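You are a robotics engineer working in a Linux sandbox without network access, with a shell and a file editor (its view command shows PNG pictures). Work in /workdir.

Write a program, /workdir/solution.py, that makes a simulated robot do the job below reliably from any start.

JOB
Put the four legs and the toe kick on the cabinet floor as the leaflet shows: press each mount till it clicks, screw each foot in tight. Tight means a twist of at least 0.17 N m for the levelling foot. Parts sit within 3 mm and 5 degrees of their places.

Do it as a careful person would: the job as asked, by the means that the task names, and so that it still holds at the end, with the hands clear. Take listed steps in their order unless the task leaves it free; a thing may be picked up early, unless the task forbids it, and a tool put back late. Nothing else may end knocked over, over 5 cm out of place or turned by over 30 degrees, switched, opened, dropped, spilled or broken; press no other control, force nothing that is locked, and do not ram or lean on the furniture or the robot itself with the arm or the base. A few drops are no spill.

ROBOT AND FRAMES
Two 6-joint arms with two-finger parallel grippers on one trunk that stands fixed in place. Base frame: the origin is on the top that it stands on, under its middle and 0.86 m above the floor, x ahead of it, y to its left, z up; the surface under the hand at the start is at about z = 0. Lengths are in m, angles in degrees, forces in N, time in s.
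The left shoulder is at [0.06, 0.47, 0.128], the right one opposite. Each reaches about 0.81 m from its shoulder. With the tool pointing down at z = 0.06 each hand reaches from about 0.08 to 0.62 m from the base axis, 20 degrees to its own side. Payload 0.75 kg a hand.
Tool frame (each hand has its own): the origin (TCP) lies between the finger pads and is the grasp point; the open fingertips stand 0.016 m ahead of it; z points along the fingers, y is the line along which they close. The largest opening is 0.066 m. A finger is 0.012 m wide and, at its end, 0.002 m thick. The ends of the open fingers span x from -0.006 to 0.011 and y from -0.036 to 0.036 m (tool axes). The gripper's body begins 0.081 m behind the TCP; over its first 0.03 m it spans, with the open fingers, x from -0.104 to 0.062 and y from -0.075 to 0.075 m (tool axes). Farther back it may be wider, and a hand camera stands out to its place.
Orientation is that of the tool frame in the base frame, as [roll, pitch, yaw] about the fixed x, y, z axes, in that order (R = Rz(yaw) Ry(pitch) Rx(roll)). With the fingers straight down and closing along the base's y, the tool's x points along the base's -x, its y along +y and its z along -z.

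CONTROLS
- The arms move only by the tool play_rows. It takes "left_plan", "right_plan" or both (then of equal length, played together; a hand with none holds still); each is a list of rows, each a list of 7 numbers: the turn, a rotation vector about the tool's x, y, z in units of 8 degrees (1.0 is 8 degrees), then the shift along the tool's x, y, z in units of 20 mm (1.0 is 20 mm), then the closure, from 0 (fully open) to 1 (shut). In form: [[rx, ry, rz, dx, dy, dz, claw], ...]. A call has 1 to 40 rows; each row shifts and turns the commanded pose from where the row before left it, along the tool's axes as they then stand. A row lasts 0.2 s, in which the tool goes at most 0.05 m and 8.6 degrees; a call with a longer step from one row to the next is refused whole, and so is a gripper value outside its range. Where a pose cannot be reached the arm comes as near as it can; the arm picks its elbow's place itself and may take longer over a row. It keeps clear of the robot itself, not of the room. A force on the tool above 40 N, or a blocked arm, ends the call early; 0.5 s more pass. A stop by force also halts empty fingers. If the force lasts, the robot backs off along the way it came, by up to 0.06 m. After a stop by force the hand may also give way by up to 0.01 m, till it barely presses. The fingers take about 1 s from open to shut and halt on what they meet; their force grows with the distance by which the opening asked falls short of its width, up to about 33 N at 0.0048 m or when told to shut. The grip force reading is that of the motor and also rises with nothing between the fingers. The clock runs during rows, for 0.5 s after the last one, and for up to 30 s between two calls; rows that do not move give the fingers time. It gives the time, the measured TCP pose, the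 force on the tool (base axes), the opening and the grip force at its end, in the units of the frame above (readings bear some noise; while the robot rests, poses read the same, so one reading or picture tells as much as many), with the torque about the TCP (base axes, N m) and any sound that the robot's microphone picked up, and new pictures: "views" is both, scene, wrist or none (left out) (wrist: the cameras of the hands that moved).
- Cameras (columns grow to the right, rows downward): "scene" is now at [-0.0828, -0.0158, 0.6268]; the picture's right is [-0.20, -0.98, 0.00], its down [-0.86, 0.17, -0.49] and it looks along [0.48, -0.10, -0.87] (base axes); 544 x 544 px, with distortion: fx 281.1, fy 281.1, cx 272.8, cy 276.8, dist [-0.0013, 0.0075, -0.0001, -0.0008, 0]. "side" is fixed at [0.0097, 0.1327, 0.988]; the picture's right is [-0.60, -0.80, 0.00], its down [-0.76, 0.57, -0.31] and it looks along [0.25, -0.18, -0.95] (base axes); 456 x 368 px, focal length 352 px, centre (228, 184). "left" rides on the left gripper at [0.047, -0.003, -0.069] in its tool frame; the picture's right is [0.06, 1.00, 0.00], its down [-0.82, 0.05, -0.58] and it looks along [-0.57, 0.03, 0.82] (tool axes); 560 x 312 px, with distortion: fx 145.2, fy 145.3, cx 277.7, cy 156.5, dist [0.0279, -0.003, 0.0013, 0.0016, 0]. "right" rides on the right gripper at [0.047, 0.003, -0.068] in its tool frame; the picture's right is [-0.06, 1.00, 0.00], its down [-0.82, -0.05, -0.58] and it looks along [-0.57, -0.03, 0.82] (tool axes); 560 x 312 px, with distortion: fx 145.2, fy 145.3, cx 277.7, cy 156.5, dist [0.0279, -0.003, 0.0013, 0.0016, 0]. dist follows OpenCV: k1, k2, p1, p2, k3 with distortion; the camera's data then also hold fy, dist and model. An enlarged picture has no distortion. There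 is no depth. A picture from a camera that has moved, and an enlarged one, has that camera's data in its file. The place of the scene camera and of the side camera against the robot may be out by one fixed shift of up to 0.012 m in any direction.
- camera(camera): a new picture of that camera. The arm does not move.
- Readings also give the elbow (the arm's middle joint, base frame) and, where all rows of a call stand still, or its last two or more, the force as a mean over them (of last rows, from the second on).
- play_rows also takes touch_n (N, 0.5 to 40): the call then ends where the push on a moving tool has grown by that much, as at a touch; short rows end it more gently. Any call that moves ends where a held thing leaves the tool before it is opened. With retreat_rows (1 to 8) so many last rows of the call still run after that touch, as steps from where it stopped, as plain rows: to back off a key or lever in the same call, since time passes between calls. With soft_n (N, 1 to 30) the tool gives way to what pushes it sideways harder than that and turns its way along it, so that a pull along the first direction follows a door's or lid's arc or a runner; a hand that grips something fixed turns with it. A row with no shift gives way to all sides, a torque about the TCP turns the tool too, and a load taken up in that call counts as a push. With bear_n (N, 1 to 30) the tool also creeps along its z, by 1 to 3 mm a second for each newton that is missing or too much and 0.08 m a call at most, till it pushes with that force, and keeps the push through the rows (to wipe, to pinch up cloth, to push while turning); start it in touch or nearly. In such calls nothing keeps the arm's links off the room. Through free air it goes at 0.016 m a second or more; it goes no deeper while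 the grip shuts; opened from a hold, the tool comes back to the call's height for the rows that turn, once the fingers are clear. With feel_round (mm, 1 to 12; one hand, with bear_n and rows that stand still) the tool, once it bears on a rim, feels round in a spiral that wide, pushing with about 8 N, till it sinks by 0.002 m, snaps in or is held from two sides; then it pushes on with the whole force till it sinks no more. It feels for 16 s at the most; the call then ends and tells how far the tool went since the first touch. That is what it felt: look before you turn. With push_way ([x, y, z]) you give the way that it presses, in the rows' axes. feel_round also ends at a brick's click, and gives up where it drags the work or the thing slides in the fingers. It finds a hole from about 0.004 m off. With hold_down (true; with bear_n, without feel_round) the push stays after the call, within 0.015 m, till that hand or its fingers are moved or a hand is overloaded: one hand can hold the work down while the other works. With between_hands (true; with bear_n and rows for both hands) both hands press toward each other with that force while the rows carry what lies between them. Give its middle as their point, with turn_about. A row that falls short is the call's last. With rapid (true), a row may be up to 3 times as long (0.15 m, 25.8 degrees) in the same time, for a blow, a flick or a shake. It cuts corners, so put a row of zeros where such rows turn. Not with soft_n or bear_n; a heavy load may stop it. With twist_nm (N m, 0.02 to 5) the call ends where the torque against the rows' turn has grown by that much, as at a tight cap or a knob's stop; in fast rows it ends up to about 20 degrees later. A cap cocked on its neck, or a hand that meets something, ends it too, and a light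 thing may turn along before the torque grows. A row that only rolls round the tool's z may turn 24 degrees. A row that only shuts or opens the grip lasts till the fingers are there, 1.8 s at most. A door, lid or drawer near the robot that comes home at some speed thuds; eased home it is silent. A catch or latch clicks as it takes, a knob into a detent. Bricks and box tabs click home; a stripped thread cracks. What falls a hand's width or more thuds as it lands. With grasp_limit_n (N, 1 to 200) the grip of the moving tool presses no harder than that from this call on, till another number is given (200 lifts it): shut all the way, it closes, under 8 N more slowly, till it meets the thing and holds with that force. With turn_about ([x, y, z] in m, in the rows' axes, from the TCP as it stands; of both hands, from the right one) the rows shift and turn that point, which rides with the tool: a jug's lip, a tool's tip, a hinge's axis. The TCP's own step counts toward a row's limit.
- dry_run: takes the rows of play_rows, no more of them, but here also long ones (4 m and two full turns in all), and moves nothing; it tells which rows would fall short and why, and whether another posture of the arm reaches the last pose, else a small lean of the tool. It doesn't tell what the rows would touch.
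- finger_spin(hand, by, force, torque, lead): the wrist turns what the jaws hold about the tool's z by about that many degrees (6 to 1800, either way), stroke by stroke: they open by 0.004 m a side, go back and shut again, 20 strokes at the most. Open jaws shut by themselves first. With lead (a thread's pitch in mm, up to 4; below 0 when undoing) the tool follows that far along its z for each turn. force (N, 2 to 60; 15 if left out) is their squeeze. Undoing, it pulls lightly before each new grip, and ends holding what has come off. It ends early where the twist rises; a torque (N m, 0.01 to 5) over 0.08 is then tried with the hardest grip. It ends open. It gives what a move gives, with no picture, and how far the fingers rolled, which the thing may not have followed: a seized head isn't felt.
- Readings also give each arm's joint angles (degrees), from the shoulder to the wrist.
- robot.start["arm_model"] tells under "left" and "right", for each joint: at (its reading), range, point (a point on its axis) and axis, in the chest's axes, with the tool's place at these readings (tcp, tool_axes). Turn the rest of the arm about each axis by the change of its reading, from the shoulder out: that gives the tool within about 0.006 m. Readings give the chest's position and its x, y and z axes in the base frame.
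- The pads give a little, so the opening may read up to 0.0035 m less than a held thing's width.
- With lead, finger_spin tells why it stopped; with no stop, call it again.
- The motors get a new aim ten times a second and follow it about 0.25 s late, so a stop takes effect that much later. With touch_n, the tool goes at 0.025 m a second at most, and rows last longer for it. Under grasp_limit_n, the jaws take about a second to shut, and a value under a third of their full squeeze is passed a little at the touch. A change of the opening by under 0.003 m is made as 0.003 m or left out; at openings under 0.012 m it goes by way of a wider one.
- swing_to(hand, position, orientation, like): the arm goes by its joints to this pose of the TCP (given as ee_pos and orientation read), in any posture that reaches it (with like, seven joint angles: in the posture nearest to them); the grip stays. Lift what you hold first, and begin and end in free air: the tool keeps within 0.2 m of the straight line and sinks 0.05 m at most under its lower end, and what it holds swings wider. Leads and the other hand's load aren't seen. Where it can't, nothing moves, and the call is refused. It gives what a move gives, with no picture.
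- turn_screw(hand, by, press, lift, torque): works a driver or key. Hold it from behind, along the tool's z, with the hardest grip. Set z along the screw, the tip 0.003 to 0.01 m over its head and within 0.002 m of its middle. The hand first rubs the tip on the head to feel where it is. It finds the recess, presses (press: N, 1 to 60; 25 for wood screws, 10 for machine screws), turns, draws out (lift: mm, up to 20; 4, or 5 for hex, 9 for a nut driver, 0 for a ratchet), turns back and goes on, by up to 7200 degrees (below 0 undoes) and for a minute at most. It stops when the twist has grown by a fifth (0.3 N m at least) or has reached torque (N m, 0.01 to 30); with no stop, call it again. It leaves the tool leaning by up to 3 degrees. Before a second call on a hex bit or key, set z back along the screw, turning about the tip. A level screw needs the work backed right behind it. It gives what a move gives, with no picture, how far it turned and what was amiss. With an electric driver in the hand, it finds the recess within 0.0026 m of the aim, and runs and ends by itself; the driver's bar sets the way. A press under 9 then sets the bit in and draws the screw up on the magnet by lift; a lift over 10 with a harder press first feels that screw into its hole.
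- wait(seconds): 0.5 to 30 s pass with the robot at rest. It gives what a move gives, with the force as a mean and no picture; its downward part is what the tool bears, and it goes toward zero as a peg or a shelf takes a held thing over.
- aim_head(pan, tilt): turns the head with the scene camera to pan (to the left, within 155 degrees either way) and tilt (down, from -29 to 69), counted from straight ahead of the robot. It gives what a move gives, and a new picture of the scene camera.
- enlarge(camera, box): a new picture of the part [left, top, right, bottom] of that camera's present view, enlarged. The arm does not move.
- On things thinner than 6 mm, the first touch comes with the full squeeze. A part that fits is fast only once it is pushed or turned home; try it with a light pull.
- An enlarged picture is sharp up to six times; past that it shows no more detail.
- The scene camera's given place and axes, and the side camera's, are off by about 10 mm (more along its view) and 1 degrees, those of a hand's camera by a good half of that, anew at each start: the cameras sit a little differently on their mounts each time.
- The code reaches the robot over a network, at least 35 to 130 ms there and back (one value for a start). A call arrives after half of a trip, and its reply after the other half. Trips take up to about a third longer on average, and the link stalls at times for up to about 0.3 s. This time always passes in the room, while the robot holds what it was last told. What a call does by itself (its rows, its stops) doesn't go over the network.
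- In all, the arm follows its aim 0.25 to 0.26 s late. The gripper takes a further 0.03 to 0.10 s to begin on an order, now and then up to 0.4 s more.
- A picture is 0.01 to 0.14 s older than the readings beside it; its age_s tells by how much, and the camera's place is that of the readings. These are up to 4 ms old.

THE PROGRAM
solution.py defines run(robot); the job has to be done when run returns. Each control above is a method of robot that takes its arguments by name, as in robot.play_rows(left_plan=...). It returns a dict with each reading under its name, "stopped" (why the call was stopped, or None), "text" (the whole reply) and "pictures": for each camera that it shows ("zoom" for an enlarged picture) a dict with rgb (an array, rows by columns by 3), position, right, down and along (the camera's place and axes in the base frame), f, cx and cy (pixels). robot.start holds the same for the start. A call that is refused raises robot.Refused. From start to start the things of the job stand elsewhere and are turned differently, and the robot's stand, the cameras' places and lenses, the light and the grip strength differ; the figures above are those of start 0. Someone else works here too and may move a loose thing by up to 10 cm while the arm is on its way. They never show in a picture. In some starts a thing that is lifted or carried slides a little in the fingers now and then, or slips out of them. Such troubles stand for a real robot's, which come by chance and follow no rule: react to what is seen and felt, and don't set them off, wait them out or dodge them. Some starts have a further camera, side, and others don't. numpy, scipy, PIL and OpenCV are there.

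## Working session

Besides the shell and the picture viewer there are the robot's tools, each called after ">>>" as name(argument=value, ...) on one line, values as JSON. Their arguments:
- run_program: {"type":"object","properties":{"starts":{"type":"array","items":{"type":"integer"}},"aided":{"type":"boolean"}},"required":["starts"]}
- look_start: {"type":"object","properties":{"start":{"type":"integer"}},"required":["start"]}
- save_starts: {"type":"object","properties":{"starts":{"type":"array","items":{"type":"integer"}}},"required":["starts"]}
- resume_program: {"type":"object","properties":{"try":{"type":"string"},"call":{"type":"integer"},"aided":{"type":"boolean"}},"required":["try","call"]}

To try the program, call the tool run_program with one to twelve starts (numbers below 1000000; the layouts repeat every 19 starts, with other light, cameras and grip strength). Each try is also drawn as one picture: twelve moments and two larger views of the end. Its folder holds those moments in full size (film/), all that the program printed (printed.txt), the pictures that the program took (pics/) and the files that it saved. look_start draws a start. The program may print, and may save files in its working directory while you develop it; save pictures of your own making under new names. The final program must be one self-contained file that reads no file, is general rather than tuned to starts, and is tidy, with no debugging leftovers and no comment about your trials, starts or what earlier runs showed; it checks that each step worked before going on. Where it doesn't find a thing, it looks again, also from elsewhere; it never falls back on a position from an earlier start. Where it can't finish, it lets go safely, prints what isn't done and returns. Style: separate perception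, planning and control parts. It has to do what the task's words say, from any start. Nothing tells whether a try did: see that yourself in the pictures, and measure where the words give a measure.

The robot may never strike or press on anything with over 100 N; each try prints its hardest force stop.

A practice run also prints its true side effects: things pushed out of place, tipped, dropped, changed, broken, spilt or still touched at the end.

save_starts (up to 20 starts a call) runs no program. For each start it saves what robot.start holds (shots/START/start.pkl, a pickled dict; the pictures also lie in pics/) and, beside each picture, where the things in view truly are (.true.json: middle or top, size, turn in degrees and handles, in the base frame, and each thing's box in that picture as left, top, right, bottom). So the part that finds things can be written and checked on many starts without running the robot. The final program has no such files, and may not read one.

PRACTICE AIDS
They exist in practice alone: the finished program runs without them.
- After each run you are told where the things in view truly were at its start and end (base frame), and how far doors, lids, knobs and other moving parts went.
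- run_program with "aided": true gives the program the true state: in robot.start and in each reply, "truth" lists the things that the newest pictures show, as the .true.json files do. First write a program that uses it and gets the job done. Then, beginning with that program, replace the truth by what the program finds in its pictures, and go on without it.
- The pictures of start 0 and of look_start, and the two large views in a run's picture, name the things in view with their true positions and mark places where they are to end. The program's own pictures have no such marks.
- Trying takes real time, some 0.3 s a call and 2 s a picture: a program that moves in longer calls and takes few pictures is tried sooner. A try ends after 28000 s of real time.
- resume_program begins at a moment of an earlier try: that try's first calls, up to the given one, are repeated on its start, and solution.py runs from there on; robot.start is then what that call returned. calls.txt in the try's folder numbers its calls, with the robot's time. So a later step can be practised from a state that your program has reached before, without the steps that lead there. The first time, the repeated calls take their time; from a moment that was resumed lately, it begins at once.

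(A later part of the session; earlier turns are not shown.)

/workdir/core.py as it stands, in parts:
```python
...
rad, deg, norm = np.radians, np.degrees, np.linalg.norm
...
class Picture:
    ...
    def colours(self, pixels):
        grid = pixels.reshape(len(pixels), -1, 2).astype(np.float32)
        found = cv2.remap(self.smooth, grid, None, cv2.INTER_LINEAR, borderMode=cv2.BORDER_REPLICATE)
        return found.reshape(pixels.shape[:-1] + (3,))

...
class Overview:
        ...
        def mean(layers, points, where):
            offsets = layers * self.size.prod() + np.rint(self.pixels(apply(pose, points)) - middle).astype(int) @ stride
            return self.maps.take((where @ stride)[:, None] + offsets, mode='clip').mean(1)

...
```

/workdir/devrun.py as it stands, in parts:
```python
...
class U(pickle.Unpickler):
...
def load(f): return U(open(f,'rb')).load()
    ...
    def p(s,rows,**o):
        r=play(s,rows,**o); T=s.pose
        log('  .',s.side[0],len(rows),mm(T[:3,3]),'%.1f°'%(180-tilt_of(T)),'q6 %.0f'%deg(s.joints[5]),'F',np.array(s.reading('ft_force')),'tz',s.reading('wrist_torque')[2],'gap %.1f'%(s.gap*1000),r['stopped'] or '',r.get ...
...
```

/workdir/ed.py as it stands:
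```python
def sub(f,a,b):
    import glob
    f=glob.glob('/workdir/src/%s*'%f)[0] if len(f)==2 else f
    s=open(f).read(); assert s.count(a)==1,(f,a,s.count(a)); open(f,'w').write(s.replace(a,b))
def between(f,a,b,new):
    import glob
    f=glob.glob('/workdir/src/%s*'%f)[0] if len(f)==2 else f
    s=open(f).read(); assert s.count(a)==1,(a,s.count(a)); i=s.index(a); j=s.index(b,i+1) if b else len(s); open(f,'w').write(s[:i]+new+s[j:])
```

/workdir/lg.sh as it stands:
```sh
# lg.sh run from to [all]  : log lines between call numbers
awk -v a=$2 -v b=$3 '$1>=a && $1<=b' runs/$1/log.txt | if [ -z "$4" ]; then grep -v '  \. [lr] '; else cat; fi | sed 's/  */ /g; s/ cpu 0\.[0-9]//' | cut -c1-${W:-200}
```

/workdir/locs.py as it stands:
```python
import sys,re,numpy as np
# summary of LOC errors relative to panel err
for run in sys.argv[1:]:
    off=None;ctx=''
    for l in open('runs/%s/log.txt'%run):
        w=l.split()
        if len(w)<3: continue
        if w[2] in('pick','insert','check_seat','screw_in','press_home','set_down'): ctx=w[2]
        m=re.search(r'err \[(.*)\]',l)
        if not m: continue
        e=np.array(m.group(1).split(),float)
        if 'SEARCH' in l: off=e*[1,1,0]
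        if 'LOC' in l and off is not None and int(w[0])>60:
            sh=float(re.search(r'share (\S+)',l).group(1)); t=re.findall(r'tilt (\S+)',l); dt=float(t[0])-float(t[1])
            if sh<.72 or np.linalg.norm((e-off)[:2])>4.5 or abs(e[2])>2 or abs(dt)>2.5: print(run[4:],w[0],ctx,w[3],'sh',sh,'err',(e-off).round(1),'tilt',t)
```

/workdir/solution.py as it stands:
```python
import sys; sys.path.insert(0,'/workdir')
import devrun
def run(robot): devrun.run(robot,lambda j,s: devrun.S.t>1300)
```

View /workdir/view/a.png

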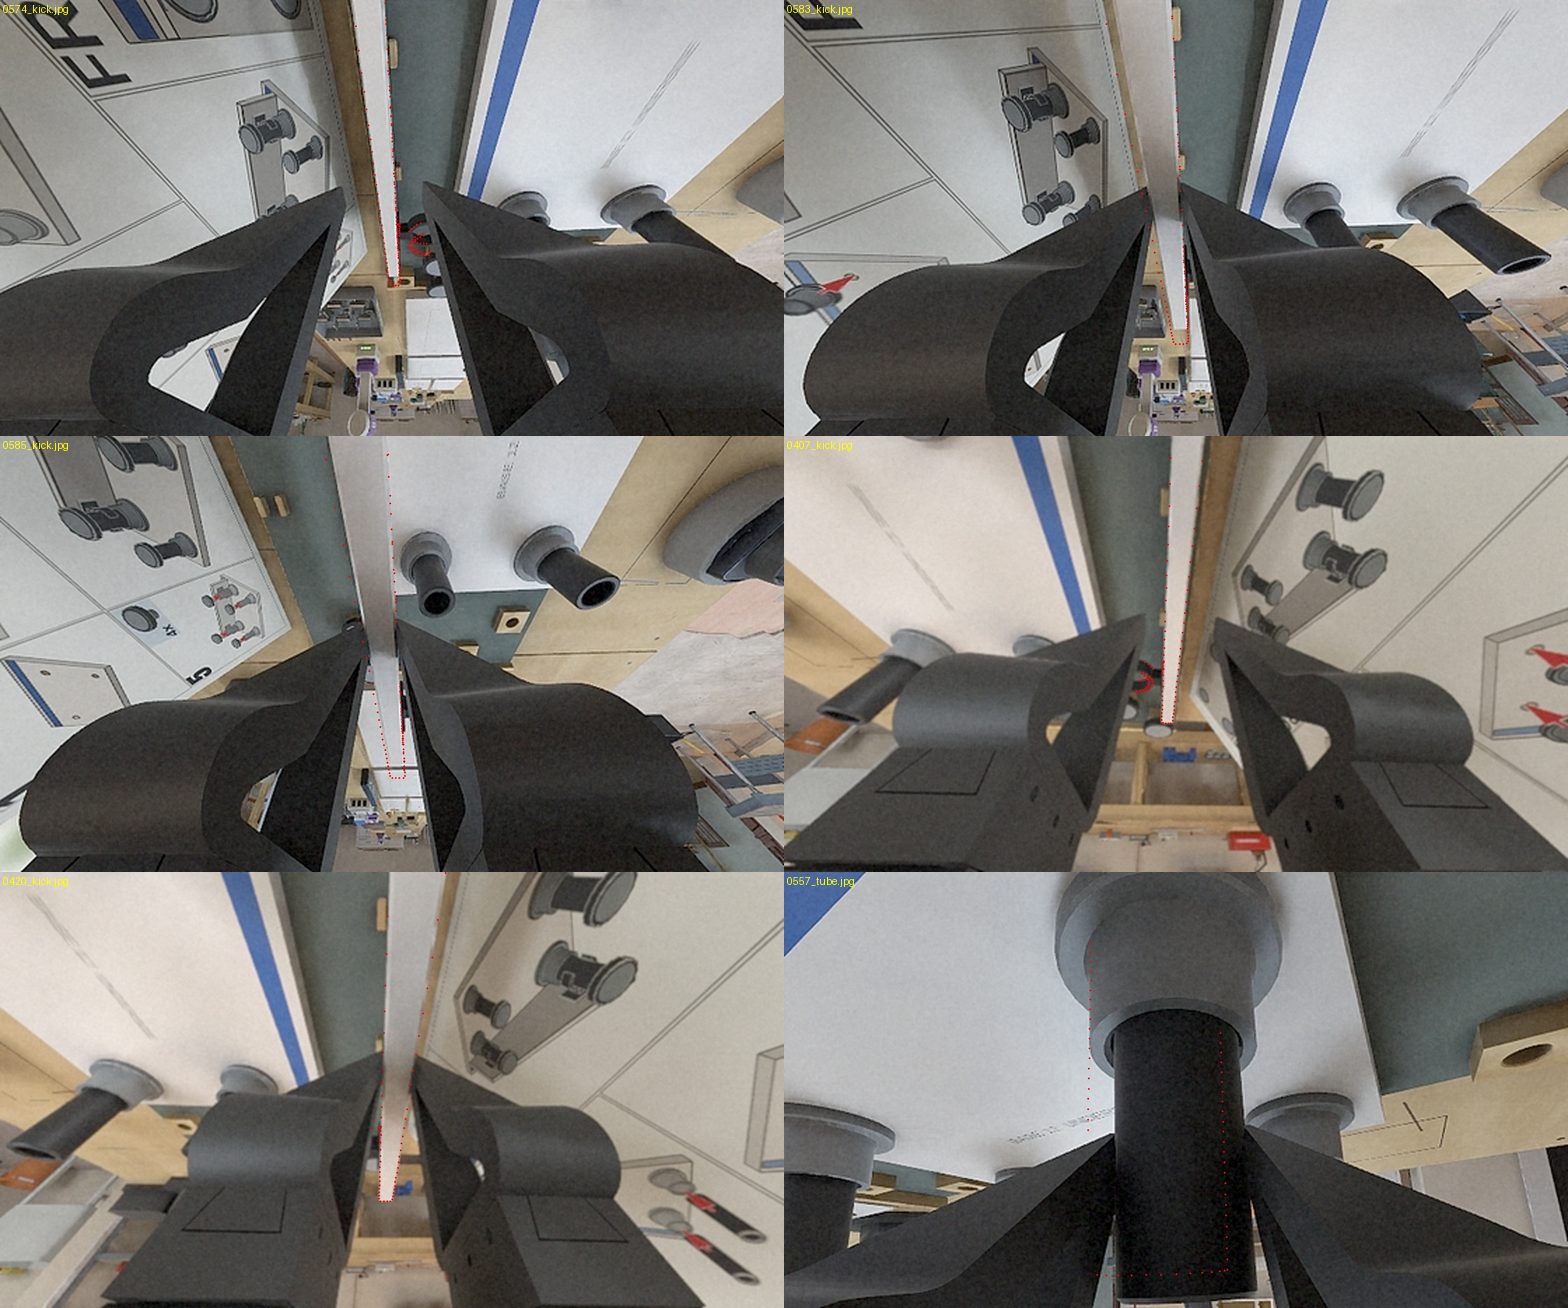

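```bash
cd /workdir && W=150 sh lg.sh 028_start11 491 596 all | grep -v -E 'relax|grip|withdraw|approach|plan' | sed 's/TRUE.*err/err/' | head -120
```

```text
 491 587.9 LOC foot share 0.78 at [412.9 279.6 92.9] tilt 0.7 d [0.1 0.1 1.1] 0.9° err [-6.1 23.6 -0.1]
 491 587.9 == STEP foot home 9 placed 9
 491 587.9 deliver left [foot0 foot1 foot2 foot3] 
 491 587.9 insert left Move(0.1 left [330.2 181.1 134.9]/0°/165 66 foot1) 
 492 592.0 . l 14 [365.9 174.1 172.6] 1.1° q6 -32 F [-7. 7.5 -3.4] tz 0.05 gap 50.5 
 493 592.0 LOC foot share 0.75 at [366.2 174.5 151.9] tilt 0.5 d [-0.1 0.1 0.1] 0.5° err [-4.8 22.5 0.9]
 494 592.0 LOC panel share 0.96 at [287.3 81.3 33.2] tilt 0.1 d [ 0. -0.2 1.2] 0.1° err [-3.7 21.3 1.2]
 495 592.0 LOC tube share 0.67 at [332.7 184.5 75.1] tilt 1.2 d [ 2.8 2.9 -3.3] 1.8° err [-2.3 24.5 -2.9]
 496 594.1 . l 4 [330.4 184.5 167.5] 0.6° q6 -35 F [ 7.3 -7.8 1.6] tz -0.07 gap 50.5 
 497 595.1 . l 2 [332.1 185.3 164.8] 1.1° q6 -35 F [ 1. -0.2 3.4] tz -0.03 gap 50.5 
 498 596.1 . l 2 [330.8 183.4 158.1] 0.9° q6 -35 F [ 1.5 -1. 3.2] tz -0.05 gap 50.5 
 499 597.1 . l 2 [331.5 184.9 156.8] 0.8° q6 -35 F [ 3.6 -5.4 0.3] tz -0.04 gap 50.5 
 500 598.2 . l 2 [331.9 184.9 158.9] 0.8° q6 -35 F [-1.7 1.7 -3.7] tz -0.09 gap 50.5 
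 501 599.2 . l 2 [333.2 184. 159.3] 1.2° q6 -35 F [-2.5 1.8 -1.2] tz -0.04 gap 50.5 
 502 600.2 . l 2 [331.7 185.8 156.4] 0.7° q6 -35 F [ 4.8 -7. 2. ] tz -0.08 gap 50.5 
 503 601.2 . l 2 [332.5 184.9 157.3] 0.9° q6 -35 F [ 3.4 -4.6 -2.1] tz -0.09 gap 50.5 
 504 602.3 . l 2 [331.7 185.9 157.5] 0.8° q6 -35 F [ 4.2 -5.4 -0.7] tz 0.06 gap 50.5 
 504 602.3 press [332.1 185. 135.9]/0°/166 5 
 505 603.3 . l 2 [332.1 186.1 155.5] 1.0° q6 -35 F [0. 0. 4.4] tz 0.08 gap 50.5 
 506 604.3 . l 2 [332.4 185.9 155.4] 1.0° q6 -34 F [ 0.5 -1.1 6.9] tz 0.09 gap 50.5 
 507 605.3 . l 2 [333.5 185.5 155.2] 1.2° q6 -34 F [ 2.1 -2.2 11.8] tz 0.08 gap 50.5 
 508 606.4 . l 2 [333.4 185.5 155.2] 1.2° q6 -34 F [ 2.7 -2.3 1.3] tz -0.07 gap 50.5 
 509 606.4 LOC foot share 0.78 at [333.9 185.6 134.3] tilt 0.6 d [ 0.1 0. -0.1] 0.3° err [-5.1 21.6 0.3]
 510 608.3 . l 5 [332.2 185.8 189.4] 1.1° q6 -34 F [-1.1 0.3 -4.9] tz 0.01 gap 50.5 
 511 609.8 . l 4 [365.2 176.4 173. ] 0.7° q6 -32 F [-6.6 7.5 -2.1] tz 0.07 gap 50.5 
 512 609.8 LOC foot share 0.72 at [365.4 176.5 152.2] tilt 0.3 d [-0.1 -0. 0.1] 0.3° err [-4.6 22.5 0.2]
 513 609.8 LOC panel share 0.96 at [287.3 81.1 33.4] tilt 0.1 d [-0. -0.2 1.4] 0.1° err [-3.7 21.1 1.4]
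 514 609.8 LOC tube share 0.66 at [330.2 183.1 80.9] tilt 0.8 d [-2.6 -1.2 5.6] 1.9° err [-5.8 23.1 2.9]
 515 612.1 . l 4 [331.6 182.5 169.9] 0.8° q6 -35 F [ 7.2 -8.1 0.5] tz -0.05 gap 50.5 
 516 613.1 . l 2 [328.9 181.7 164.3] 0.9° q6 -35 F [ 7. -7. 1.] tz -0.1 gap 50.5 
 517 614.1 . l 2 [330.3 182.9 158.4] 1.1° q6 -35 F [ 0.2 -0.7 3. ] tz 0.1 gap 50.5 
 518 615.2 . l 2 [330.2 183. 158.1] 1.1° q6 -35 F [ 0.4 -0.4 2.9] tz -0.02 gap 50.5 
 519 616.2 . l 2 [330.3 182.4 157.9] 1.2° q6 -35 F [-1.5 1.8 -0.3] tz -0.06 gap 50.5 
 520 617.2 . l 2 [330. 182.3 157.5] 1.2° q6 -35 F [ 3.4 -3.1 -0.2] tz -0.06 gap 50.5 
 521 618.2 . l 2 [329.5 182.7 157.5] 1.1° q6 -35 F [ 4.8 -2.9 -0.5] tz -0.07 gap 50.5 
 522 619.3 . l 2 [330.4 181.7 157.8] 1.4° q6 -35 F [ 2.9 -1.8 -1.6] tz 0.01 gap 50.5 
 523 620.3 . l 2 [329.2 182.3 157.9] 1.3° q6 -35 F [ 6. -6.8 0.1] tz -0.04 gap 50.5 
 523 620.3 press [329.8 182.4 136.1]/0°/166 5 
 524 621.3 . l 2 [328.8 181.6 154.4] 1.0° q6 -35 F [-1.3 0.9 1.7] tz -0.08 gap 50.5 
 525 622.3 . l 2 [329.6 181.8 153.7] 1.0° q6 -35 F [1.9 0.6 4.4] tz -0.07 gap 50.5 
 526 623.4 . l 2 [329.9 182.4 148.7] 0.9° q6 -35 F [ 1.9 -1.7 3.1] tz -0.02 gap 50.5 
 527 624.4 . l 2 [329.5 182.3 144.6] 0.9° q6 -35 F [ 2.8 -2.3 8.4] tz -0.04 gap 50.5 
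 528 625.4 . l 2 [329.8 182.3 144.5] 1.1° q6 -35 F [ 3.1 -1.9 12.8] tz -0.01 gap 50.5 
 529 626.4 . l 2 [329.7 182.2 144.5] 1.1° q6 -35 F [ 2.4 -2.1 0.6] tz -0.08 gap 50.5 
 530 626.4 LOC foot share 0.78 at [329.9 182.5 124. ] tilt 0.2 d [-0.1 0. 0.2] 0.0° err [-5.1 22.5 1. ]
 530 626.4 let_go left 0.066 
 531 627.7 . l 2 [329.6 182.2 144.6] 1.1° q6 -35 F [ 0.9 0.4 -1.3] tz -0.03 gap 50.5 
 532 628.7 . l 1 [329.1 182. 144.6] 1.1° q6 -35 F [ 0.4 0.6 -0.9] tz -0.07 gap 66.0 
 533 630.8 . l 7 [327.2 182.6 199.6] 0.9° q6 -35 F [-0.2 0.2 -4.5] tz -0.01 gap 66.0 
 533 630.8 check_seat left foot1 
 534 630.8 LOC panel share 0.97 at [287.3 81.6 33.3] tilt 0.1 d [-0. 0.5 1.3] 0.1° err [-3.7 21.6 1.3]
 535 630.8 LOC foot share 0.75 at [330.3 182.1 123.4] tilt 0.2 d [ 0.5 -0.9 -0.4] 0.1° err [-4.7 22.1 0.4]
 535 630.8 == STEP foot home 9 placed 10
 535 630.8 screw_in foot1 
 536 637.3 . l 27 [329.9 180. 225. ] 0.2° q6 -165 F [-2.4 2.6 -1.6] tz -0.11 gap 66.0 
 536 637.3 check_seat left foot1 
 537 637.3 LOC panel share 0.93 at [286.9 81.4 32.9] tilt 0.0 d [-0.4 -0.3 0.9] 0.0° err [-4.1 21.4 0.9]
 538 637.3 LOC foot share 0.81 at [329.3 182.1 123.3] tilt 0.2 d [-0.6 0.3 0.2] 0.4° err [-5.7 22.1 0.3]
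 538 637.3 close_in left [329.3 182.1 145.3]/0°/-63 0.02 
 539 639.3 . l 5 [329.1 183.1 165.2] 0.1° q6 -165 F [ 1.4 -1. 2.8] tz 0.05 gap 66.0 
 540 640.4 . l 2 [329.4 182. 158.5] 0.2° q6 -165 F [ 0.7 -1. 2.3] tz 0.06 gap 66.0 
 541 641.4 . l 2 [329.5 182.3 151.4] 0.2° q6 -165 F [ 0.5 -1.6 3.2] tz 0.07 gap 66.0 
 542 642.4 . l 2 [329.8 181.8 146.1] 0.4° q6 -165 F [ 1.1 -0.7 3.6] tz -0.06 gap 66.0 
 543 643.4 . l 2 [329.4 182.5 144.6] 0.3° q6 -165 F [ 2.8 -1. 3.5] tz -0.05 gap 66.0 
 544 645.2 . l 1 [328.6 183.3 142.6] 0.4° q6 -165 F [-2.5 3.2 1.2] tz -0.04 gap 50.5 
 544 645.2 push [-0.0, -0.0, -14.0] 
 545 646.8 . l 5 [328.6 183.4 142.6] 0.4° q6 -165 F [-1.3 2.6 14.6] tz -0.02 gap 50.5 
 546 653.0 . l 18 [329.2 182.1 140. ] 0.4° q6 164 F [ 2. -2.2 12.4] tz 0.13 gap 50.5 
 547 654.0 . l 2 [329. 182. 140.] 0.4° q6 165 F [-1. 1.6 -2.2] tz 0.0 gap 50.5 
 548 655.1 . l 1 [329.4 181.3 139.9] 0.3° q6 165 F [ 2.2 -2.3 -0.4] tz 0.08 gap 66.0 
 549 658.9 . l 16 [329.3 182. 140.1] 0.4° q6 -164 F [-1.6 1.6 -1.9] tz -0.06 gap 66.0 
 550 658.9 LOC foot share 0.75 at [329.4 182.7 121. ] tilt 0.4 d [ 0.1 0.6 -2.3] 0.6° err [-5.6 22.7 0. ]
 551 660.2 . l 2 [329.5 182.2 141.4] 0.1° q6 -165 F [ 6.4 -6.7 1.4] tz -0.08 gap 66.0 
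 552 661.2 . l 2 [329.5 182.3 141.6] 0.1° q6 -165 F [ 5.2 -5.7 -0.6] tz -0.04 gap 66.0 
 553 662.2 . l 2 [328.9 183.1 143.4] 0.1° q6 -165 F [ 4.1 -5.1 -0.3] tz -0.03 gap 66.0 
 554 664.0 . l 1 [329. 182.7 144.7] 0.4° q6 -165 F [ 5.9 -8.1 0.2] tz 0.08 gap 50.0 
 554 664.0 push [-0.0, -0.0, -14.0] 
 555 665.6 . l 5 [328.8 183.1 144.7] 0.6° q6 -165 F [ 3.4 -3.9 9.9] tz 0.04 gap 50.0 
 556 669.8 . l 18 [328.8 183.2 141.8] 0.4° q6 165 F [ 2.1 -3.8 5.2] tz 0.13 gap 49.8 
 557 670.9 . l 2 [328.7 183.1 141.8] 0.5° q6 165 F [-0.4 0.7 0.2] tz -0.04 gap 49.8 
 558 671.9 . l 1 [328.6 183.3 141.9] 0.3° q6 165 F [-0.6 1. -1.7] tz 0.04 gap 65.8 
 559 675.7 . l 16 [328.9 182.5 142.2] 0.7° q6 -164 F [ 3.7 -3.9 0. ] tz -0.11 gap 65.8 
 560 675.7 LOC foot share 0.81 at [328.8 183.1 118.1] tilt 0.2 d [-0.6 0.4 -2.9] 0.6° err [-6.2 23.1 0.1]
 561 677.0 . l 2 [329. 184.1 141.7] 0.3° q6 -165 F [-4.5 4.8 -1.3] tz -0.08 gap 65.8 
 562 678.0 . l 2 [328.8 184. 140.2] 0.2° q6 -165 F [-3.6 4.1 -1.8] tz -0.08 gap 65.8 
 563 679.5 . l 1 [329.2 183.6 140.5] 0.2° q6 -165 F [-4.4 4.5 0. ] tz 0.06 gap 50.3 
 563 679.5 push [-3.886, -9.214, -19.0] 
 564 681.1 . l 5 [308.2 158.7 138.3] 6.1° q6 -166 F [ 8.3 12.5 16.9] tz -0.12 gap 51.0 
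 565 684.8 . l 32 [299.7 157.1 135. ] 8.0° q6 -74 F [ 1.8 -0.8 0.9] tz -0.16 gap 50.0 stopped in row 10 (left hand): the torque grew by the amount ask
 566 685.9 . l 2 [300.1 157.3 135.1] 8.0° q6 -75 F [ 1.5 0.6 -0.4] tz -0.08 gap 50.0 
 567 686.9 . l 1 [300.1 157.9 135. ] 7.6° q6 -75 F [ 0.4 -0.5 0.4] tz -0.05 gap 66.0 
 568 688.5 . l 5 [300.2 157.5 135. ] 7.7° q6 -165 F [ 3. -3.1 0.9] tz -0.1 gap 66.0 
 569 688.5 LOC foot share 0.37 at [327. 182.2 120.5] tilt 0.7 d [-1.8 -0.9 2.4] 0.7° err [17. 45.2 3.5]
 570 689.9 . l 2 [315.5 172. 136.1] 1.7° q6 -165 F [-3.1 -5.2 -3.9] tz -0.03 gap 66.0 
 571 690.9 . l 2 [333.6 187.3 140.1] 0.8° q6 -165 F [ 0.8 -6.2 -3.1] tz 0.09 gap 66.0 
 572 692.0 . l 2 [332.7 186.8 141.5] 0.6° q6 -165 F [ 3.6 -5.3 -1.4] tz -0.09 gap 66.0 
 573 693.7 . l 1 [327.6 183.5 141.9] 0.1° q6 -165 F [-0.4 -4.8 0. ] tz -0.06 gap 49.5 
 573 693.7 push [-4.663, -11.057, -22.0] 
 574 695.3 . l 5 [309.4 161.8 141.4] 6.7° q6 -165 F [ 8.6 14.1 11.2] tz -0.05 gap 48.8 
 575 699.1 . l 32 [312.1 161.2 139.4] 8.1° q6 -87 F [ 3.7 -1.1 2.9] tz -0.13 gap 48.8 stopped in row 8 (left hand): the torque grew by the amount aske
 576 700.1 . l 2 [312.9 161.7 139.4] 8.1° q6 -87 F [ 2. -1.5 0.8] tz -0.05 gap 48.8 
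 577 701.2 . l 1 [312.7 160.5 139.3] 8.1° q6 -87 F [ 5.8 -3.4 1.5] tz -0.09 gap 65.8 
 578 702.8 . l 5 [312. 160.4 139.4] 8.2° q6 -165 F [ 1.9 -0.4 0.3] tz -0.06 gap 65.8 
 579 702.8 LOC foot share 0.39 at [328.1 182.9 124.3] tilt 1.0 d [-0.7 -0.2 6.3] 0.9° err [16.1 51.9 8.3]
 580 704.4 . l 3 [315.2 173.2 140. ] 1.2° q6 -165 F [-4.6 -3. -0.8] tz -0.04 gap 66.0 
 581 705.4 . l 2 [324.8 180.8 140.9] 0.2° q6 -165 F [-2.1 -8.9 3.9] tz -0.02 gap 66.0 
 582 706.4 . l 2 [325.4 181. 140.3] 0.1° q6 -165 F [-5.1 -5.5 8.9] tz -0.22 gap 66.0 
 583 708.2 . l 1 [339.9 196.6 138.7] 1.2° q6 -165 F [-3.6 2.9 1.8] tz -0.04 gap 0.0 
 584 710.3 . l 1 [341. 198.4 138.6] 1.3° q6 -165 F [-1.6 2.2 -0.9] tz 0.03 gap 65.5 
 584 710.3 !! TROUBLE the foot does not get tight
 584 710.3 back_off 
 585 711.3 . l 2 [340.3 199.3 138.5] 1.5° q6 -166 F [-0.7 1.7 -1.2] tz -0.1 gap 65.5 
 586 713.1 . l 6 [338.2 196.1 188.2] 1.5° q6 -166 F [-0.7 -0.1 -3.9] tz -0.03 gap 65.5 
 586 713.1 take_stock foot 
 587 720.5 . l 34 [226.2 437.4 281. ] 2.2° q6 0 F [ 3.4 -2.7 4.4] tz 0.04 gap 65.5 
 596 721.7 SEARCH panel [291.7 66.3 32. ]/179°/-93 err [-6.3 22.3 0. ]
 596 721.7 foot@[468. 342. 30.]/0° q 0.72 err [-5.5 24.4 -1.9]
 596 721.7 foot@[ 474. -175. 30.]/0° q 0.56 err [ 0.9 23.2 -1.9]
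 596 721.7 foot@[ 419. -114. 30.]/1° q 0.51 err [ 0.4 22.5 -1.7]
 596 721.7 == STEP foot home 9 placed 10
```

```bash
cd /workdir && cat runs/025_start11/solution.py; cut -c1-160 runs/025_start11/log.txt | head -70; cut -c1-140 runs/026_start11/log.txt | grep -v name | head
```

```text
import sys; sys.path.insert(0,'/workdir')
from dev import *
def run(robot):
    A,D=load_state(robot,'h1'); a=A['right']; b=A['left']; Tp=D['Tp']; sys.stdout=open('log.txt','w',buffering=1); c=np.array([.212,-.045,.1]); a.forget_aim()
    def roll(d,step=20,**o):
        n=int(np.ceil(abs(d)/step)); a.play([[0,0,float(d/n/8),0,0,0,a.claw]]*n+[[0,0,0,0,0,0,a.claw]]*2,**o); a.aim[5]+=rad(d)
        if a.reply['stopped']: a.forget_aim()
    def state(tag):
        r=robot.camera(camera='scene')
        n=lambda k:[(t['centre'][2],t['yaw']) for t in truth(r,k) if norm(np.array(t['centre'][:2])-c[:2])<.03]
        f,t=n('foot'),n('tube'); b.take(a.reply); rel=((f[0][1]-t[0][1])-280)%360-7 if f and t else None
        print(tag,'q6 %.1f'%deg(a.joints[5]),'T',a.reading('wrist_torque')[2],'F',a.reply.get('right_mean force'),f,t,n('mount'),'to go',rel,a.reply.get('heard',''),(a.reply['stopped'] or '')[:60]); return rel
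    def reset():
        b.grip(1); a.grip(0); roll(150-deg(a.joints[5])); a.grip(1); r=state(' held'); roll(-np.clip(60-(r or 0),1,70)); state(' undone'); b.grip(0); a.grip(0); roll(40-deg(a.joints[5])); a.grip(1)
    for F,step in (((0,5,-25),12),((0,10,-25),12),((7,7,-25),6),((0,-10,-25),12),((0,6,-8),12),((0,0,-12),'rapid'),((0,14,-25),12)):
        reset(); F=np.array(F,float); a.push(F); state('load %s step %s'%(F,step)); p0=a.pose[:3,3]
        if step=='rapid':
            try: roll(120,60,rapid=True)
            except robot.Refused as e: print(e); roll(120,24)
        else: roll(120,step)
        state('turned'); print('      moved',(a.pose[:3,3]-p0)*1000,a.reading('wrist_torque')); a.push(-F); a.grip(0)
        t=[t for t in truth(robot.camera(camera='scene'),'tube') if norm(np.array(t['centre'][:2])-c[:2])<.04]
        if t:
            c[:2]=t[0]['centre'][:2]; a.settle(frame(a.pose[:3,:3],np.r_[c[:2],.1365])); b.forget_aim(); b.settle(holdpose(c,-73,10,.091,.007))
 held q6 149.7 T 0.08 F [-0.59, -0.16, 1.81] [(0.115, -66.0)] [(0.079, 0.0)] [(0.041, -143.0)] to go 7.0  
 undone q6 97.1 T -0.17 F [0.05, 1.79, -0.02] [(0.116, -14.0)] [(0.079, 0.0)] [(0.041, -143.0)] to go 59.0  
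load [  0.   5. -25.] step 12 q6 40.0 T 0.03 F [3.22, -6.55, 21.33] [(0.115, -10.0)] [(0.078, 3.0)] [(0.041, -142.0)] to go 60.0  
turned q6 159.5 T 0.18 F [2.95, -5.43, 24.06] [(0.115, -129.0)] [(0.078, -71.0)] [(0.041, -144.0)] to go 15.0  
      moved [-2.2   0.89 -1.02] [-0.35, -0.04, 0.18]
 held q6 150.2 T 0.0 F [-2.45, -5.3, -0.52] [(0.115, -129.0)] [(0.079, -70.0)] [(0.041, -144.0)] to go 14.0  
 undone q6 104.3 T -0.13 F [-0.4, 2.99, 4.53] [(0.115, -83.0)] [(0.079, -70.0)] [(0.041, -144.0)] to go 60.0  
load [  0.  10. -25.] step 12 q6 39.9 T 0.1 F [4.79, -12.41, 29.99] [(0.115, -83.0)] [(0.079, -70.0)] [(0.041, -144.0)] to go 60.0  
turned q6 159.2 T 0.17 F [4.45, -12.85, 17.32] [(0.115, 170.0)] [(0.079, -117.0)] [(0.041, -149.0)] to go 0.0  
      moved [ 0.06  4.69 -3.52] [-0.25, -0.65, 0.17]
 held q6 150.2 T -0.07 F [0.06, 0.71, 0.35] [(0.114, 169.0)] [(0.078, -118.0)] [(0.041, -149.0)] to go 0.0  
 undone q6 90.7 T -0.11 F [1.42, 4.77, 2.5] [(0.115, -131.0)] [(0.078, -118.0)] [(0.041, -149.0)] to go 60.0  
load [  7.   7. -25.] step 6 q6 39.9 T -0.06 F [-13.66, -4.9, 25.61] [(0.115, -130.0)] [(0.079, -119.0)] [(0.041, -149.0)] to go 62.0  
turned q6 159.2 T 0.22 F [-14.39, -8.05, 21.23] [(0.114, 109.0)] [(0.078, -178.0)] [(0.041, -154.0)] to go 0.0  
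      moved [-1.8   0.31 -2.59] [-0.33, 0.76, 0.22]
 held q6 150.1 T -0.09 F [-0.54, -0.17, -0.46] [(0.115, 108.0)] [(0.078, -179.0)] [(0.041, -154.0)] to go 0.0  
 undone q6 90.0 T -0.15 F [-1.28, -1.65, 0.31] [(0.115, 168.0)] [(0.078, -179.0)] [(0.041, -154.0)] to go 60.0  
load [  0. -10. -25.] step 12 q6 39.9 T -0.01 F [-3.58, 15.55, 18.16] [(0.115, 170.0)] [(0.078, -177.0)] [(0.041, -154.0)] to go 60.0  
turned q6 159.2 T 0.29 F [-3.42, 12.88, 19.38] [(0.115, 55.0)] [(0.079, 128.0)] [(0.041, -160.0)] to go 0.0  
      moved [ 1.73 -5.48 -1.75] [-0.01, 0.52, 0.29]
 held q6 150.4 T -0.11 F [-2.3, -6.8, -0.22] [(0.114, 54.0)] [(0.078, 126.0)] [(0.041, -160.0)] to go 1.0  
 undone q6 91.3 T -0.14 F [-1.54, -4.71, 0.71] [(0.115, 113.0)] [(0.078, 126.0)] [(0.041, -160.0)] to go 60.0  
load [ 0.  6. -8.] step 12 q6 39.7 T 0.07 F [3.8, -5.98, 14.42] [(0.115, 113.0)] [(0.078, 127.0)] [(0.041, -160.0)] to go 59.0  
turned q6 159.3 T 0.22 F [2.19, -8.8, 8.01] [(0.115, -7.0)] [(0.079, 66.0)] [(0.041, -164.0)] to go 0.0  
      moved [-3.42  3.58 -0.64] [-0.41, 0.03, 0.22]
 held q6 150.1 T -0.09 F [1.32, 7.33, 0.61] [(0.115, -6.0)] [(0.078, 66.0)] [(0.041, -164.0)] to go 1.0  
 undone q6 91.5 T -0.13 F [1.46, 7.3, -0.27] [(0.115, 52.0)] [(0.078, 67.0)] [(0.041, -164.0)] to go 58.0  
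load [  0.   0. -12.] step rapid q6 39.7 T -0.06 F [0.26, 2.27, 9.42] [(0.115, 52.0)] [(0.078, 67.0)] [(0.041, -164.0)] to go 58.0  
row 1 steps farther than a row can; nothing moved
turned q6 159.1 T 0.13 F [-0.27, 0.75, 7.77] [(0.115, -67.0)] [(0.079, 6.0)] [(0.041, -165.0)] to go 0.0  
      moved [-3.3   0.69 -1.03] [0.03, 0.27, 0.13]
 held q6 150.2 T -0.17 F [2.35, 7.24, 0.66] [(0.114, -67.0)] [(0.078, 6.0)] [(0.041, -165.0)] to go 0.0  
 undone q6 90.4 T -0.1 F [2.1, 3.79, 0.36] [(0.115, -7.0)] [(0.078, 6.0)] [(0.041, -165.0)] to go 60.0  
load [  0.  14. -25.] step 12 q6 39.9 T 0.04 F [5.77, -14.7, 20.56] [(0.115, -8.0)] [(0.078, 4.0)] [(0.041, -165.0)] to go 61.0  
turned q6 159.3 T 0.26 F [8.55, -8.12, 16.45] [(0.115, -126.0)] [(0.079, -53.0)] [(0.041, -171.0)] to go 0.0  
      moved [-2.74  7.4  -1.02] [-0.05, -0.69, 0.26]
 t 140.6 p [211.32 -40.14 111.65] z [ 0.1  -0.19] F [-0.2, 1.3, -4.1] [0.13, 0.0, -0.09] gap 0.0655 0.0 None {'3.13 times; it has an f, cx a
 t 155.1 p [209.86 -41.01  58.13] z [ 0.17 -0.42] F [1.3, 3.7, -0.3] [-0.02, -0.02, -0.02] gap 0.038 32.9 None 
 t 157.0 p [198.46 -45.72  57.92] z [0.25 0.04] F [7.3, 12.8, -0.9] [-0.34, -0.14, -0.01] gap 0.038 32.7 None 
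 t 159.3 p [171.81 -51.01  57.91] z [ 0.18 -0.  ] F [6.9, 11.5, -1.9] [-0.2, -0.17, -0.08] gap 0.038 33.4 None 
 t 161.5 p [147.97 -55.1   58.09] z [-0.26 -0.39] F [5.7, 11.8, -2.9] [0.0, -0.21, -0.09] gap 0.038 32.4 None 
 t 163.4 p [130.41 -61.39  58.49] z [-0.1  -0.48] F [4.8, 11.8, -4.5] [-0.1, 0.17, -0.03] gap 0.038 33.1 None 
0.25 0.05
0.5 0.033
0.75 0.017
1 0.0
```

```bash
cd /workdir && tail -n +4 runs/024_start11/solution.py | cut -c1-260; cut -c1-135 runs/024_start11/log.txt | head -75
```

```text
    A,D=load_state(robot,'h1'); a=A['right']; b=A['left']; Tp=D['Tp']; sys.stdout=open('log.txt','w',buffering=1); c=np.array([.212,-.045,.1]); a.forget_aim()
    def roll(d,step=20,**o):
        n=int(np.ceil(abs(d)/step)); a.play([[0,0,float(d/n/8),0,0,0,a.claw]]*n+[[0,0,0,0,0,0,a.claw]]*2,**o); a.aim[5]+=rad(d)
        if a.reply['stopped']: a.forget_aim()
    def state(tag):
        r=robot.camera(camera='scene')
        n=lambda k:[(t['centre'][2],t['yaw']) for t in truth(r,k) if norm(np.array(t['centre'][:2])-c[:2])<.03]
        f,t=n('foot'),n('tube'); b.take(a.reply); rel=((f[0][1]-t[0][1])-280)%360-7 if f and t else None
        print(tag,'q6 %.1f'%deg(a.joints[5]),'T',a.reading('wrist_torque')[2],'F',a.reply.get('right_mean force'),f,t,n('mount'),'to go',rel,a.reply.get('heard',''),(a.reply['stopped'] or '')[:60]); return rel
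    def reset():
        b.grip(1); a.grip(0); roll(150-deg(a.joints[5])); a.grip(1); r=state(' held'); roll(-np.clip(60-(r or 0),1,70)); state(' undone'); b.grip(0); a.grip(0); roll(40-deg(a.joints[5])); a.grip(1)
    for F,step in ((0,24),(12,24),(25,24),(25,6),(0,6),(12,12)):
        reset(); a.push(-F*UP); state('load %s step %s'%(F,step)); roll(120,step); state('turned'); a.push(F*UP)
 held q6 149.6 T 0.07 F [-0.69, -0.17, 1.84] [(0.115, -66.0)] [(0.079, 0.0)] [(0.041, -143.0)] to go 7.0  
 undone q6 97.2 T -0.17 F [-0.01, 1.7, -0.02] [(0.116, -14.0)] [(0.079, 0.0)] [(0.041, -143.0)] to go 59.0  
load 0 step 24 q6 39.9 T -0.13 F [-1.13, -2.95, -0.04] [(0.115, -10.0)] [(0.079, 3.0)] [(0.041, -142.0)] to go 60.0  
turned q6 159.4 T 0.15 F [-0.43, 1.3, 2.81] [(0.115, -129.0)] [(0.079, -65.0)] [(0.041, -143.0)] to go 9.0  
 held q6 150.4 T -0.07 F [-0.35, 1.86, 2.03] [(0.115, -129.0)] [(0.079, -65.0)] [(0.041, -143.0)] to go 9.0  
 undone q6 99.7 T -0.18 F [-1.44, -0.97, 0.26] [(0.115, -78.0)] [(0.079, -65.0)] [(0.041, -143.0)] to go 60.0  
load 12 step 24 q6 39.9 T 0.1 F [1.3, 2.1, 12.52] [(0.115, -78.0)] [(0.079, -66.0)] [(0.041, -143.0)] to go 61.0  
turned q6 159.4 T 0.1 F [-0.4, 2.09, 12.2] [(0.115, 163.0)] [(0.079, -139.0)] [(0.041, -143.0)] to go 15.0  
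 held q6 150.3 T -0.11 F [-1.44, -1.07, -0.01] [(0.115, 163.0)] [(0.079, -139.0)] [(0.041, -143.0)] to go 15.0  
 undone q6 105.5 T -0.13 F [-0.65, 0.08, 0.38] [(0.115, -152.0)] [(0.078, -139.0)] [(0.041, -143.0)] to go 60.0  
load 25 step 24 q6 39.8 T 0.01 F [1.72, 2.43, 25.99] [(0.115, -151.0)] [(0.079, -138.0)] [(0.041, -143.0)] to go 60.0  
turned q6 159.1 T 0.12 F [1.26, 3.89, 22.63] [(0.115, 90.0)] [(0.078, 147.0)] [(0.041, -144.0)] to go 16.0  
 held q6 150.4 T -0.12 F [0.45, 3.4, 1.18] [(0.115, 90.0)] [(0.079, 147.0)] [(0.041, -144.0)] to go 16.0  
 undone q6 106.8 T -0.11 F [-0.34, 1.88, 0.64] [(0.115, 134.0)] [(0.078, 147.0)] [(0.041, -144.0)] to go 60.0  
load 25 step 6 q6 39.6 T 0.01 F [1.7, 4.07, 24.2] [(0.115, 134.0)] [(0.078, 147.0)] [(0.041, -144.0)] to go 60.0  
turned q6 159.3 T 0.17 F [-0.89, -2.22, 19.93] [(0.115, 14.0)] [(0.078, 71.0)] [(0.041, -148.0)] to go 16.0  
 held q6 150.1 T 0.0 F [-0.19, 0.13, -0.21] [(0.115, 14.0)] [(0.079, 71.0)] [(0.041, -148.0)] to go 16.0  
 undone q6 106.6 T -0.11 F [-1.17, -1.91, -0.05] [(0.115, 58.0)] [(0.078, 71.0)] [(0.041, -148.0)] to go 60.0  
load 0 step 6 q6 39.9 T -0.12 F [-0.97, -3.98, 0.1] [(0.115, 59.0)] [(0.079, 72.0)] [(0.041, -148.0)] to go 60.0  
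turned q6 159.5 T 0.09 F [-1.06, -1.29, 0.33] [(0.115, -61.0)] [(0.079, -15.0)] [(0.041, -148.0)] to go 27.0  
 held q6 150.3 T -0.09 F [0.34, 3.71, 1.12] [(0.115, -61.0)] [(0.079, -15.0)] [(0.041, -148.0)] to go 27.0  
 undone q6 117.4 T -0.12 F [-0.8, 1.62, 0.52] [(0.115, -28.0)] [(0.079, -15.0)] [(0.041, -148.0)] to go 60.0  
load 12 step 12 q6 40.1 T -0.02 F [-0.81, -3.02, 8.43] [(0.115, -27.0)] [(0.078, -15.0)] [(0.041, -148.0)] to go 61.0  
turned q6 159.6 T 0.14 F [0.52, 1.0, 10.89] [(0.115, -147.0)] [(0.079, -90.0)] [(0.041, -149.0)] to go 16.0  
```

```bash
cd /workdir && cat > footlog.py <<'EOF'
import devrun,glob,sys,numpy as np
from devrun import *
for f in sorted(glob.glob('runs/%s/ov/*_foot.pkl'%sys.argv[1])):
    D=load(f); T=D['truth']
    for t in T:
        if 'foot' in t['name'] and .11<t['centre'][2]<.126 and norm(np.array(t['centre'][:2])-D['pose'][:2,3])<.06:
            n=lambda k:[u['yaw'] for u in T if k in u['name'] and norm(np.array(u['centre'][:2])-t['centre'][:2])<.02]
            print(f[-13:-9],t['centre'],'foot',t['yaw'],'tube',n('tube'),'mount',n('mount'),'rel',[(t['yaw']-y)%360 for y in n('tube')],'seen z %.1f'%(D['pose'][2,3]*1000))
EOF
python footlog.py 028_start11; grep -h -o "levelling foot[^}]*0.12[23]\][^}]*" runs/013_start11/*.txt | head -3
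```

```text
0530 [0.335, 0.16, 0.123] foot -107.0 tube [-16.0] mount [-105.0] rel [269.0] seen z 124.0
0535 [0.335, 0.16, 0.123] foot -107.0 tube [-16.0] mount [-105.0] rel [269.0] seen z 123.4
0538 [0.335, 0.16, 0.123] foot -107.0 tube [-16.0] mount [-105.0] rel [269.0] seen z 123.3
0550 [0.335, 0.16, 0.121] foot -76.0 tube [-22.0] mount [-105.0] rel [306.0] seen z 121.0
0560 [0.335, 0.16, 0.118] foot -46.0 tube [-30.0] mount [-104.0] rel [344.0] seen z 118.1
0569 [0.31, 0.137, 0.117] foot -141.0 tube [-26.0] mount [-99.0] rel [245.0] seen z 120.5
0579 [0.312, 0.131, 0.116] foot 130.0 tube [-25.0] mount [-100.0] rel [155.0] seen z 124.3
0599 [0.35, 0.14, 0.116] foot 44.0 tube [-34.0] mount [-109.0] rel [78.0] seen z 115.8
0614 [0.322, 0.121, 0.115] foot -35.0 tube [-26.0] mount [-104.0] rel [351.0] seen z 116.8
0624 [0.328, 0.115, 0.114] foot -109.0 tube [-32.0] mount [-108.0] rel [283.0] seen z 112.1
0633 [0.331, 0.109, 0.114] foot -153.0 tube [-66.0] mount [-112.0] rel [273.0] seen z 117.6
levelling foot', 'centre': [0.212, -0.041, 0.122], 'size': [0.052, 0.052, 0.032], 'yaw': 71.0, 'tilt': 0, 'foot_top_z': [0.106, 0.138]
levelling foot', 'centre': [0.212, -0.041, 0.122], 'size': [0.052, 0.052, 0.032], 'yaw': -96.0, 'tilt': 0, 'foot_top_z': [0.106, 0.138]
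levelling foot', 'centre': [0.212, -0.041, 0.122], 'size': [0.052, 0.052, 0.032], 'yaw': 157.0, 'tilt': 0, 'foot_top_z': [0.106, 0.138]
```

```bash
cd /workdir
cat > t12.py <<'EOF'
from devrun import *
for f in ['028_start0/ov/0218_tube','028_start0/ov/0574_kick','028_start11/ov/0495_tube','028_start11/ov/0407_kick','028_start11/ov/0405_survey','028_start0/ov/0216_survey']:
    D=load('runs/%s.pkl'%f); p=D['pictures'][0] if 'pictures' in D else D['picture']
    r=np.random.default_rng(0); px=r.uniform(8,p.size-8,(20000,2)); out=[]
    for span in (1.5,4):
        grid=px[:,None,None]+np.array([-1,1])[None,:,None,None]*np.array([1,0])+np.linspace(-span,span,3 if span<2 else 5)[None,None,:,None]*np.array([0,1])
        c=p.colours(grid).mean(2); s=norm((np.sqrt(c[:,1]+8)-np.sqrt(c[:,0]+8))/2,axis=1); I=c.mean((1,2))
        out.append(' '.join('%.3f'%np.median(s[(I>a)&(I<=b)]) if ((I>a)&(I<=b)).sum()>50 else '  -  ' for a,b in((0,20),(20,40),(40,70),(70,110),(110,170),(170,255))))
    print(f,int(p.focal),' | '.join(out))
EOF
python t12.py
```

```text
028_start0/ov/0218_tube 398 0.095 0.087 0.060 0.100 0.038   -   | 0.077 0.077 0.049 0.113 0.031   -  
028_start0/ov/0574_kick 149 0.087 0.070 0.166 0.237 0.059 0.031 | 0.068 0.054 0.152 0.243 0.055 0.025
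028_start11/ov/0495_tube 393 0.110 0.099 0.072 0.041 0.061 0.025 | 0.091 0.086 0.068 0.032 0.057 0.020
028_start11/ov/0407_kick 149 0.083 0.064 0.108 0.138 0.043 0.031 | 0.064 0.050 0.096 0.160 0.040 0.026
028_start11/ov/0405_survey 902 0.037 0.041 0.049 0.027 0.026 0.014 | 0.030 0.035 0.047 0.024 0.023 0.012
028_start0/ov/0216_survey 902 0.046 0.033 0.050 0.026 0.023 0.011 | 0.038 0.028 0.055 0.023 0.020 0.009
```

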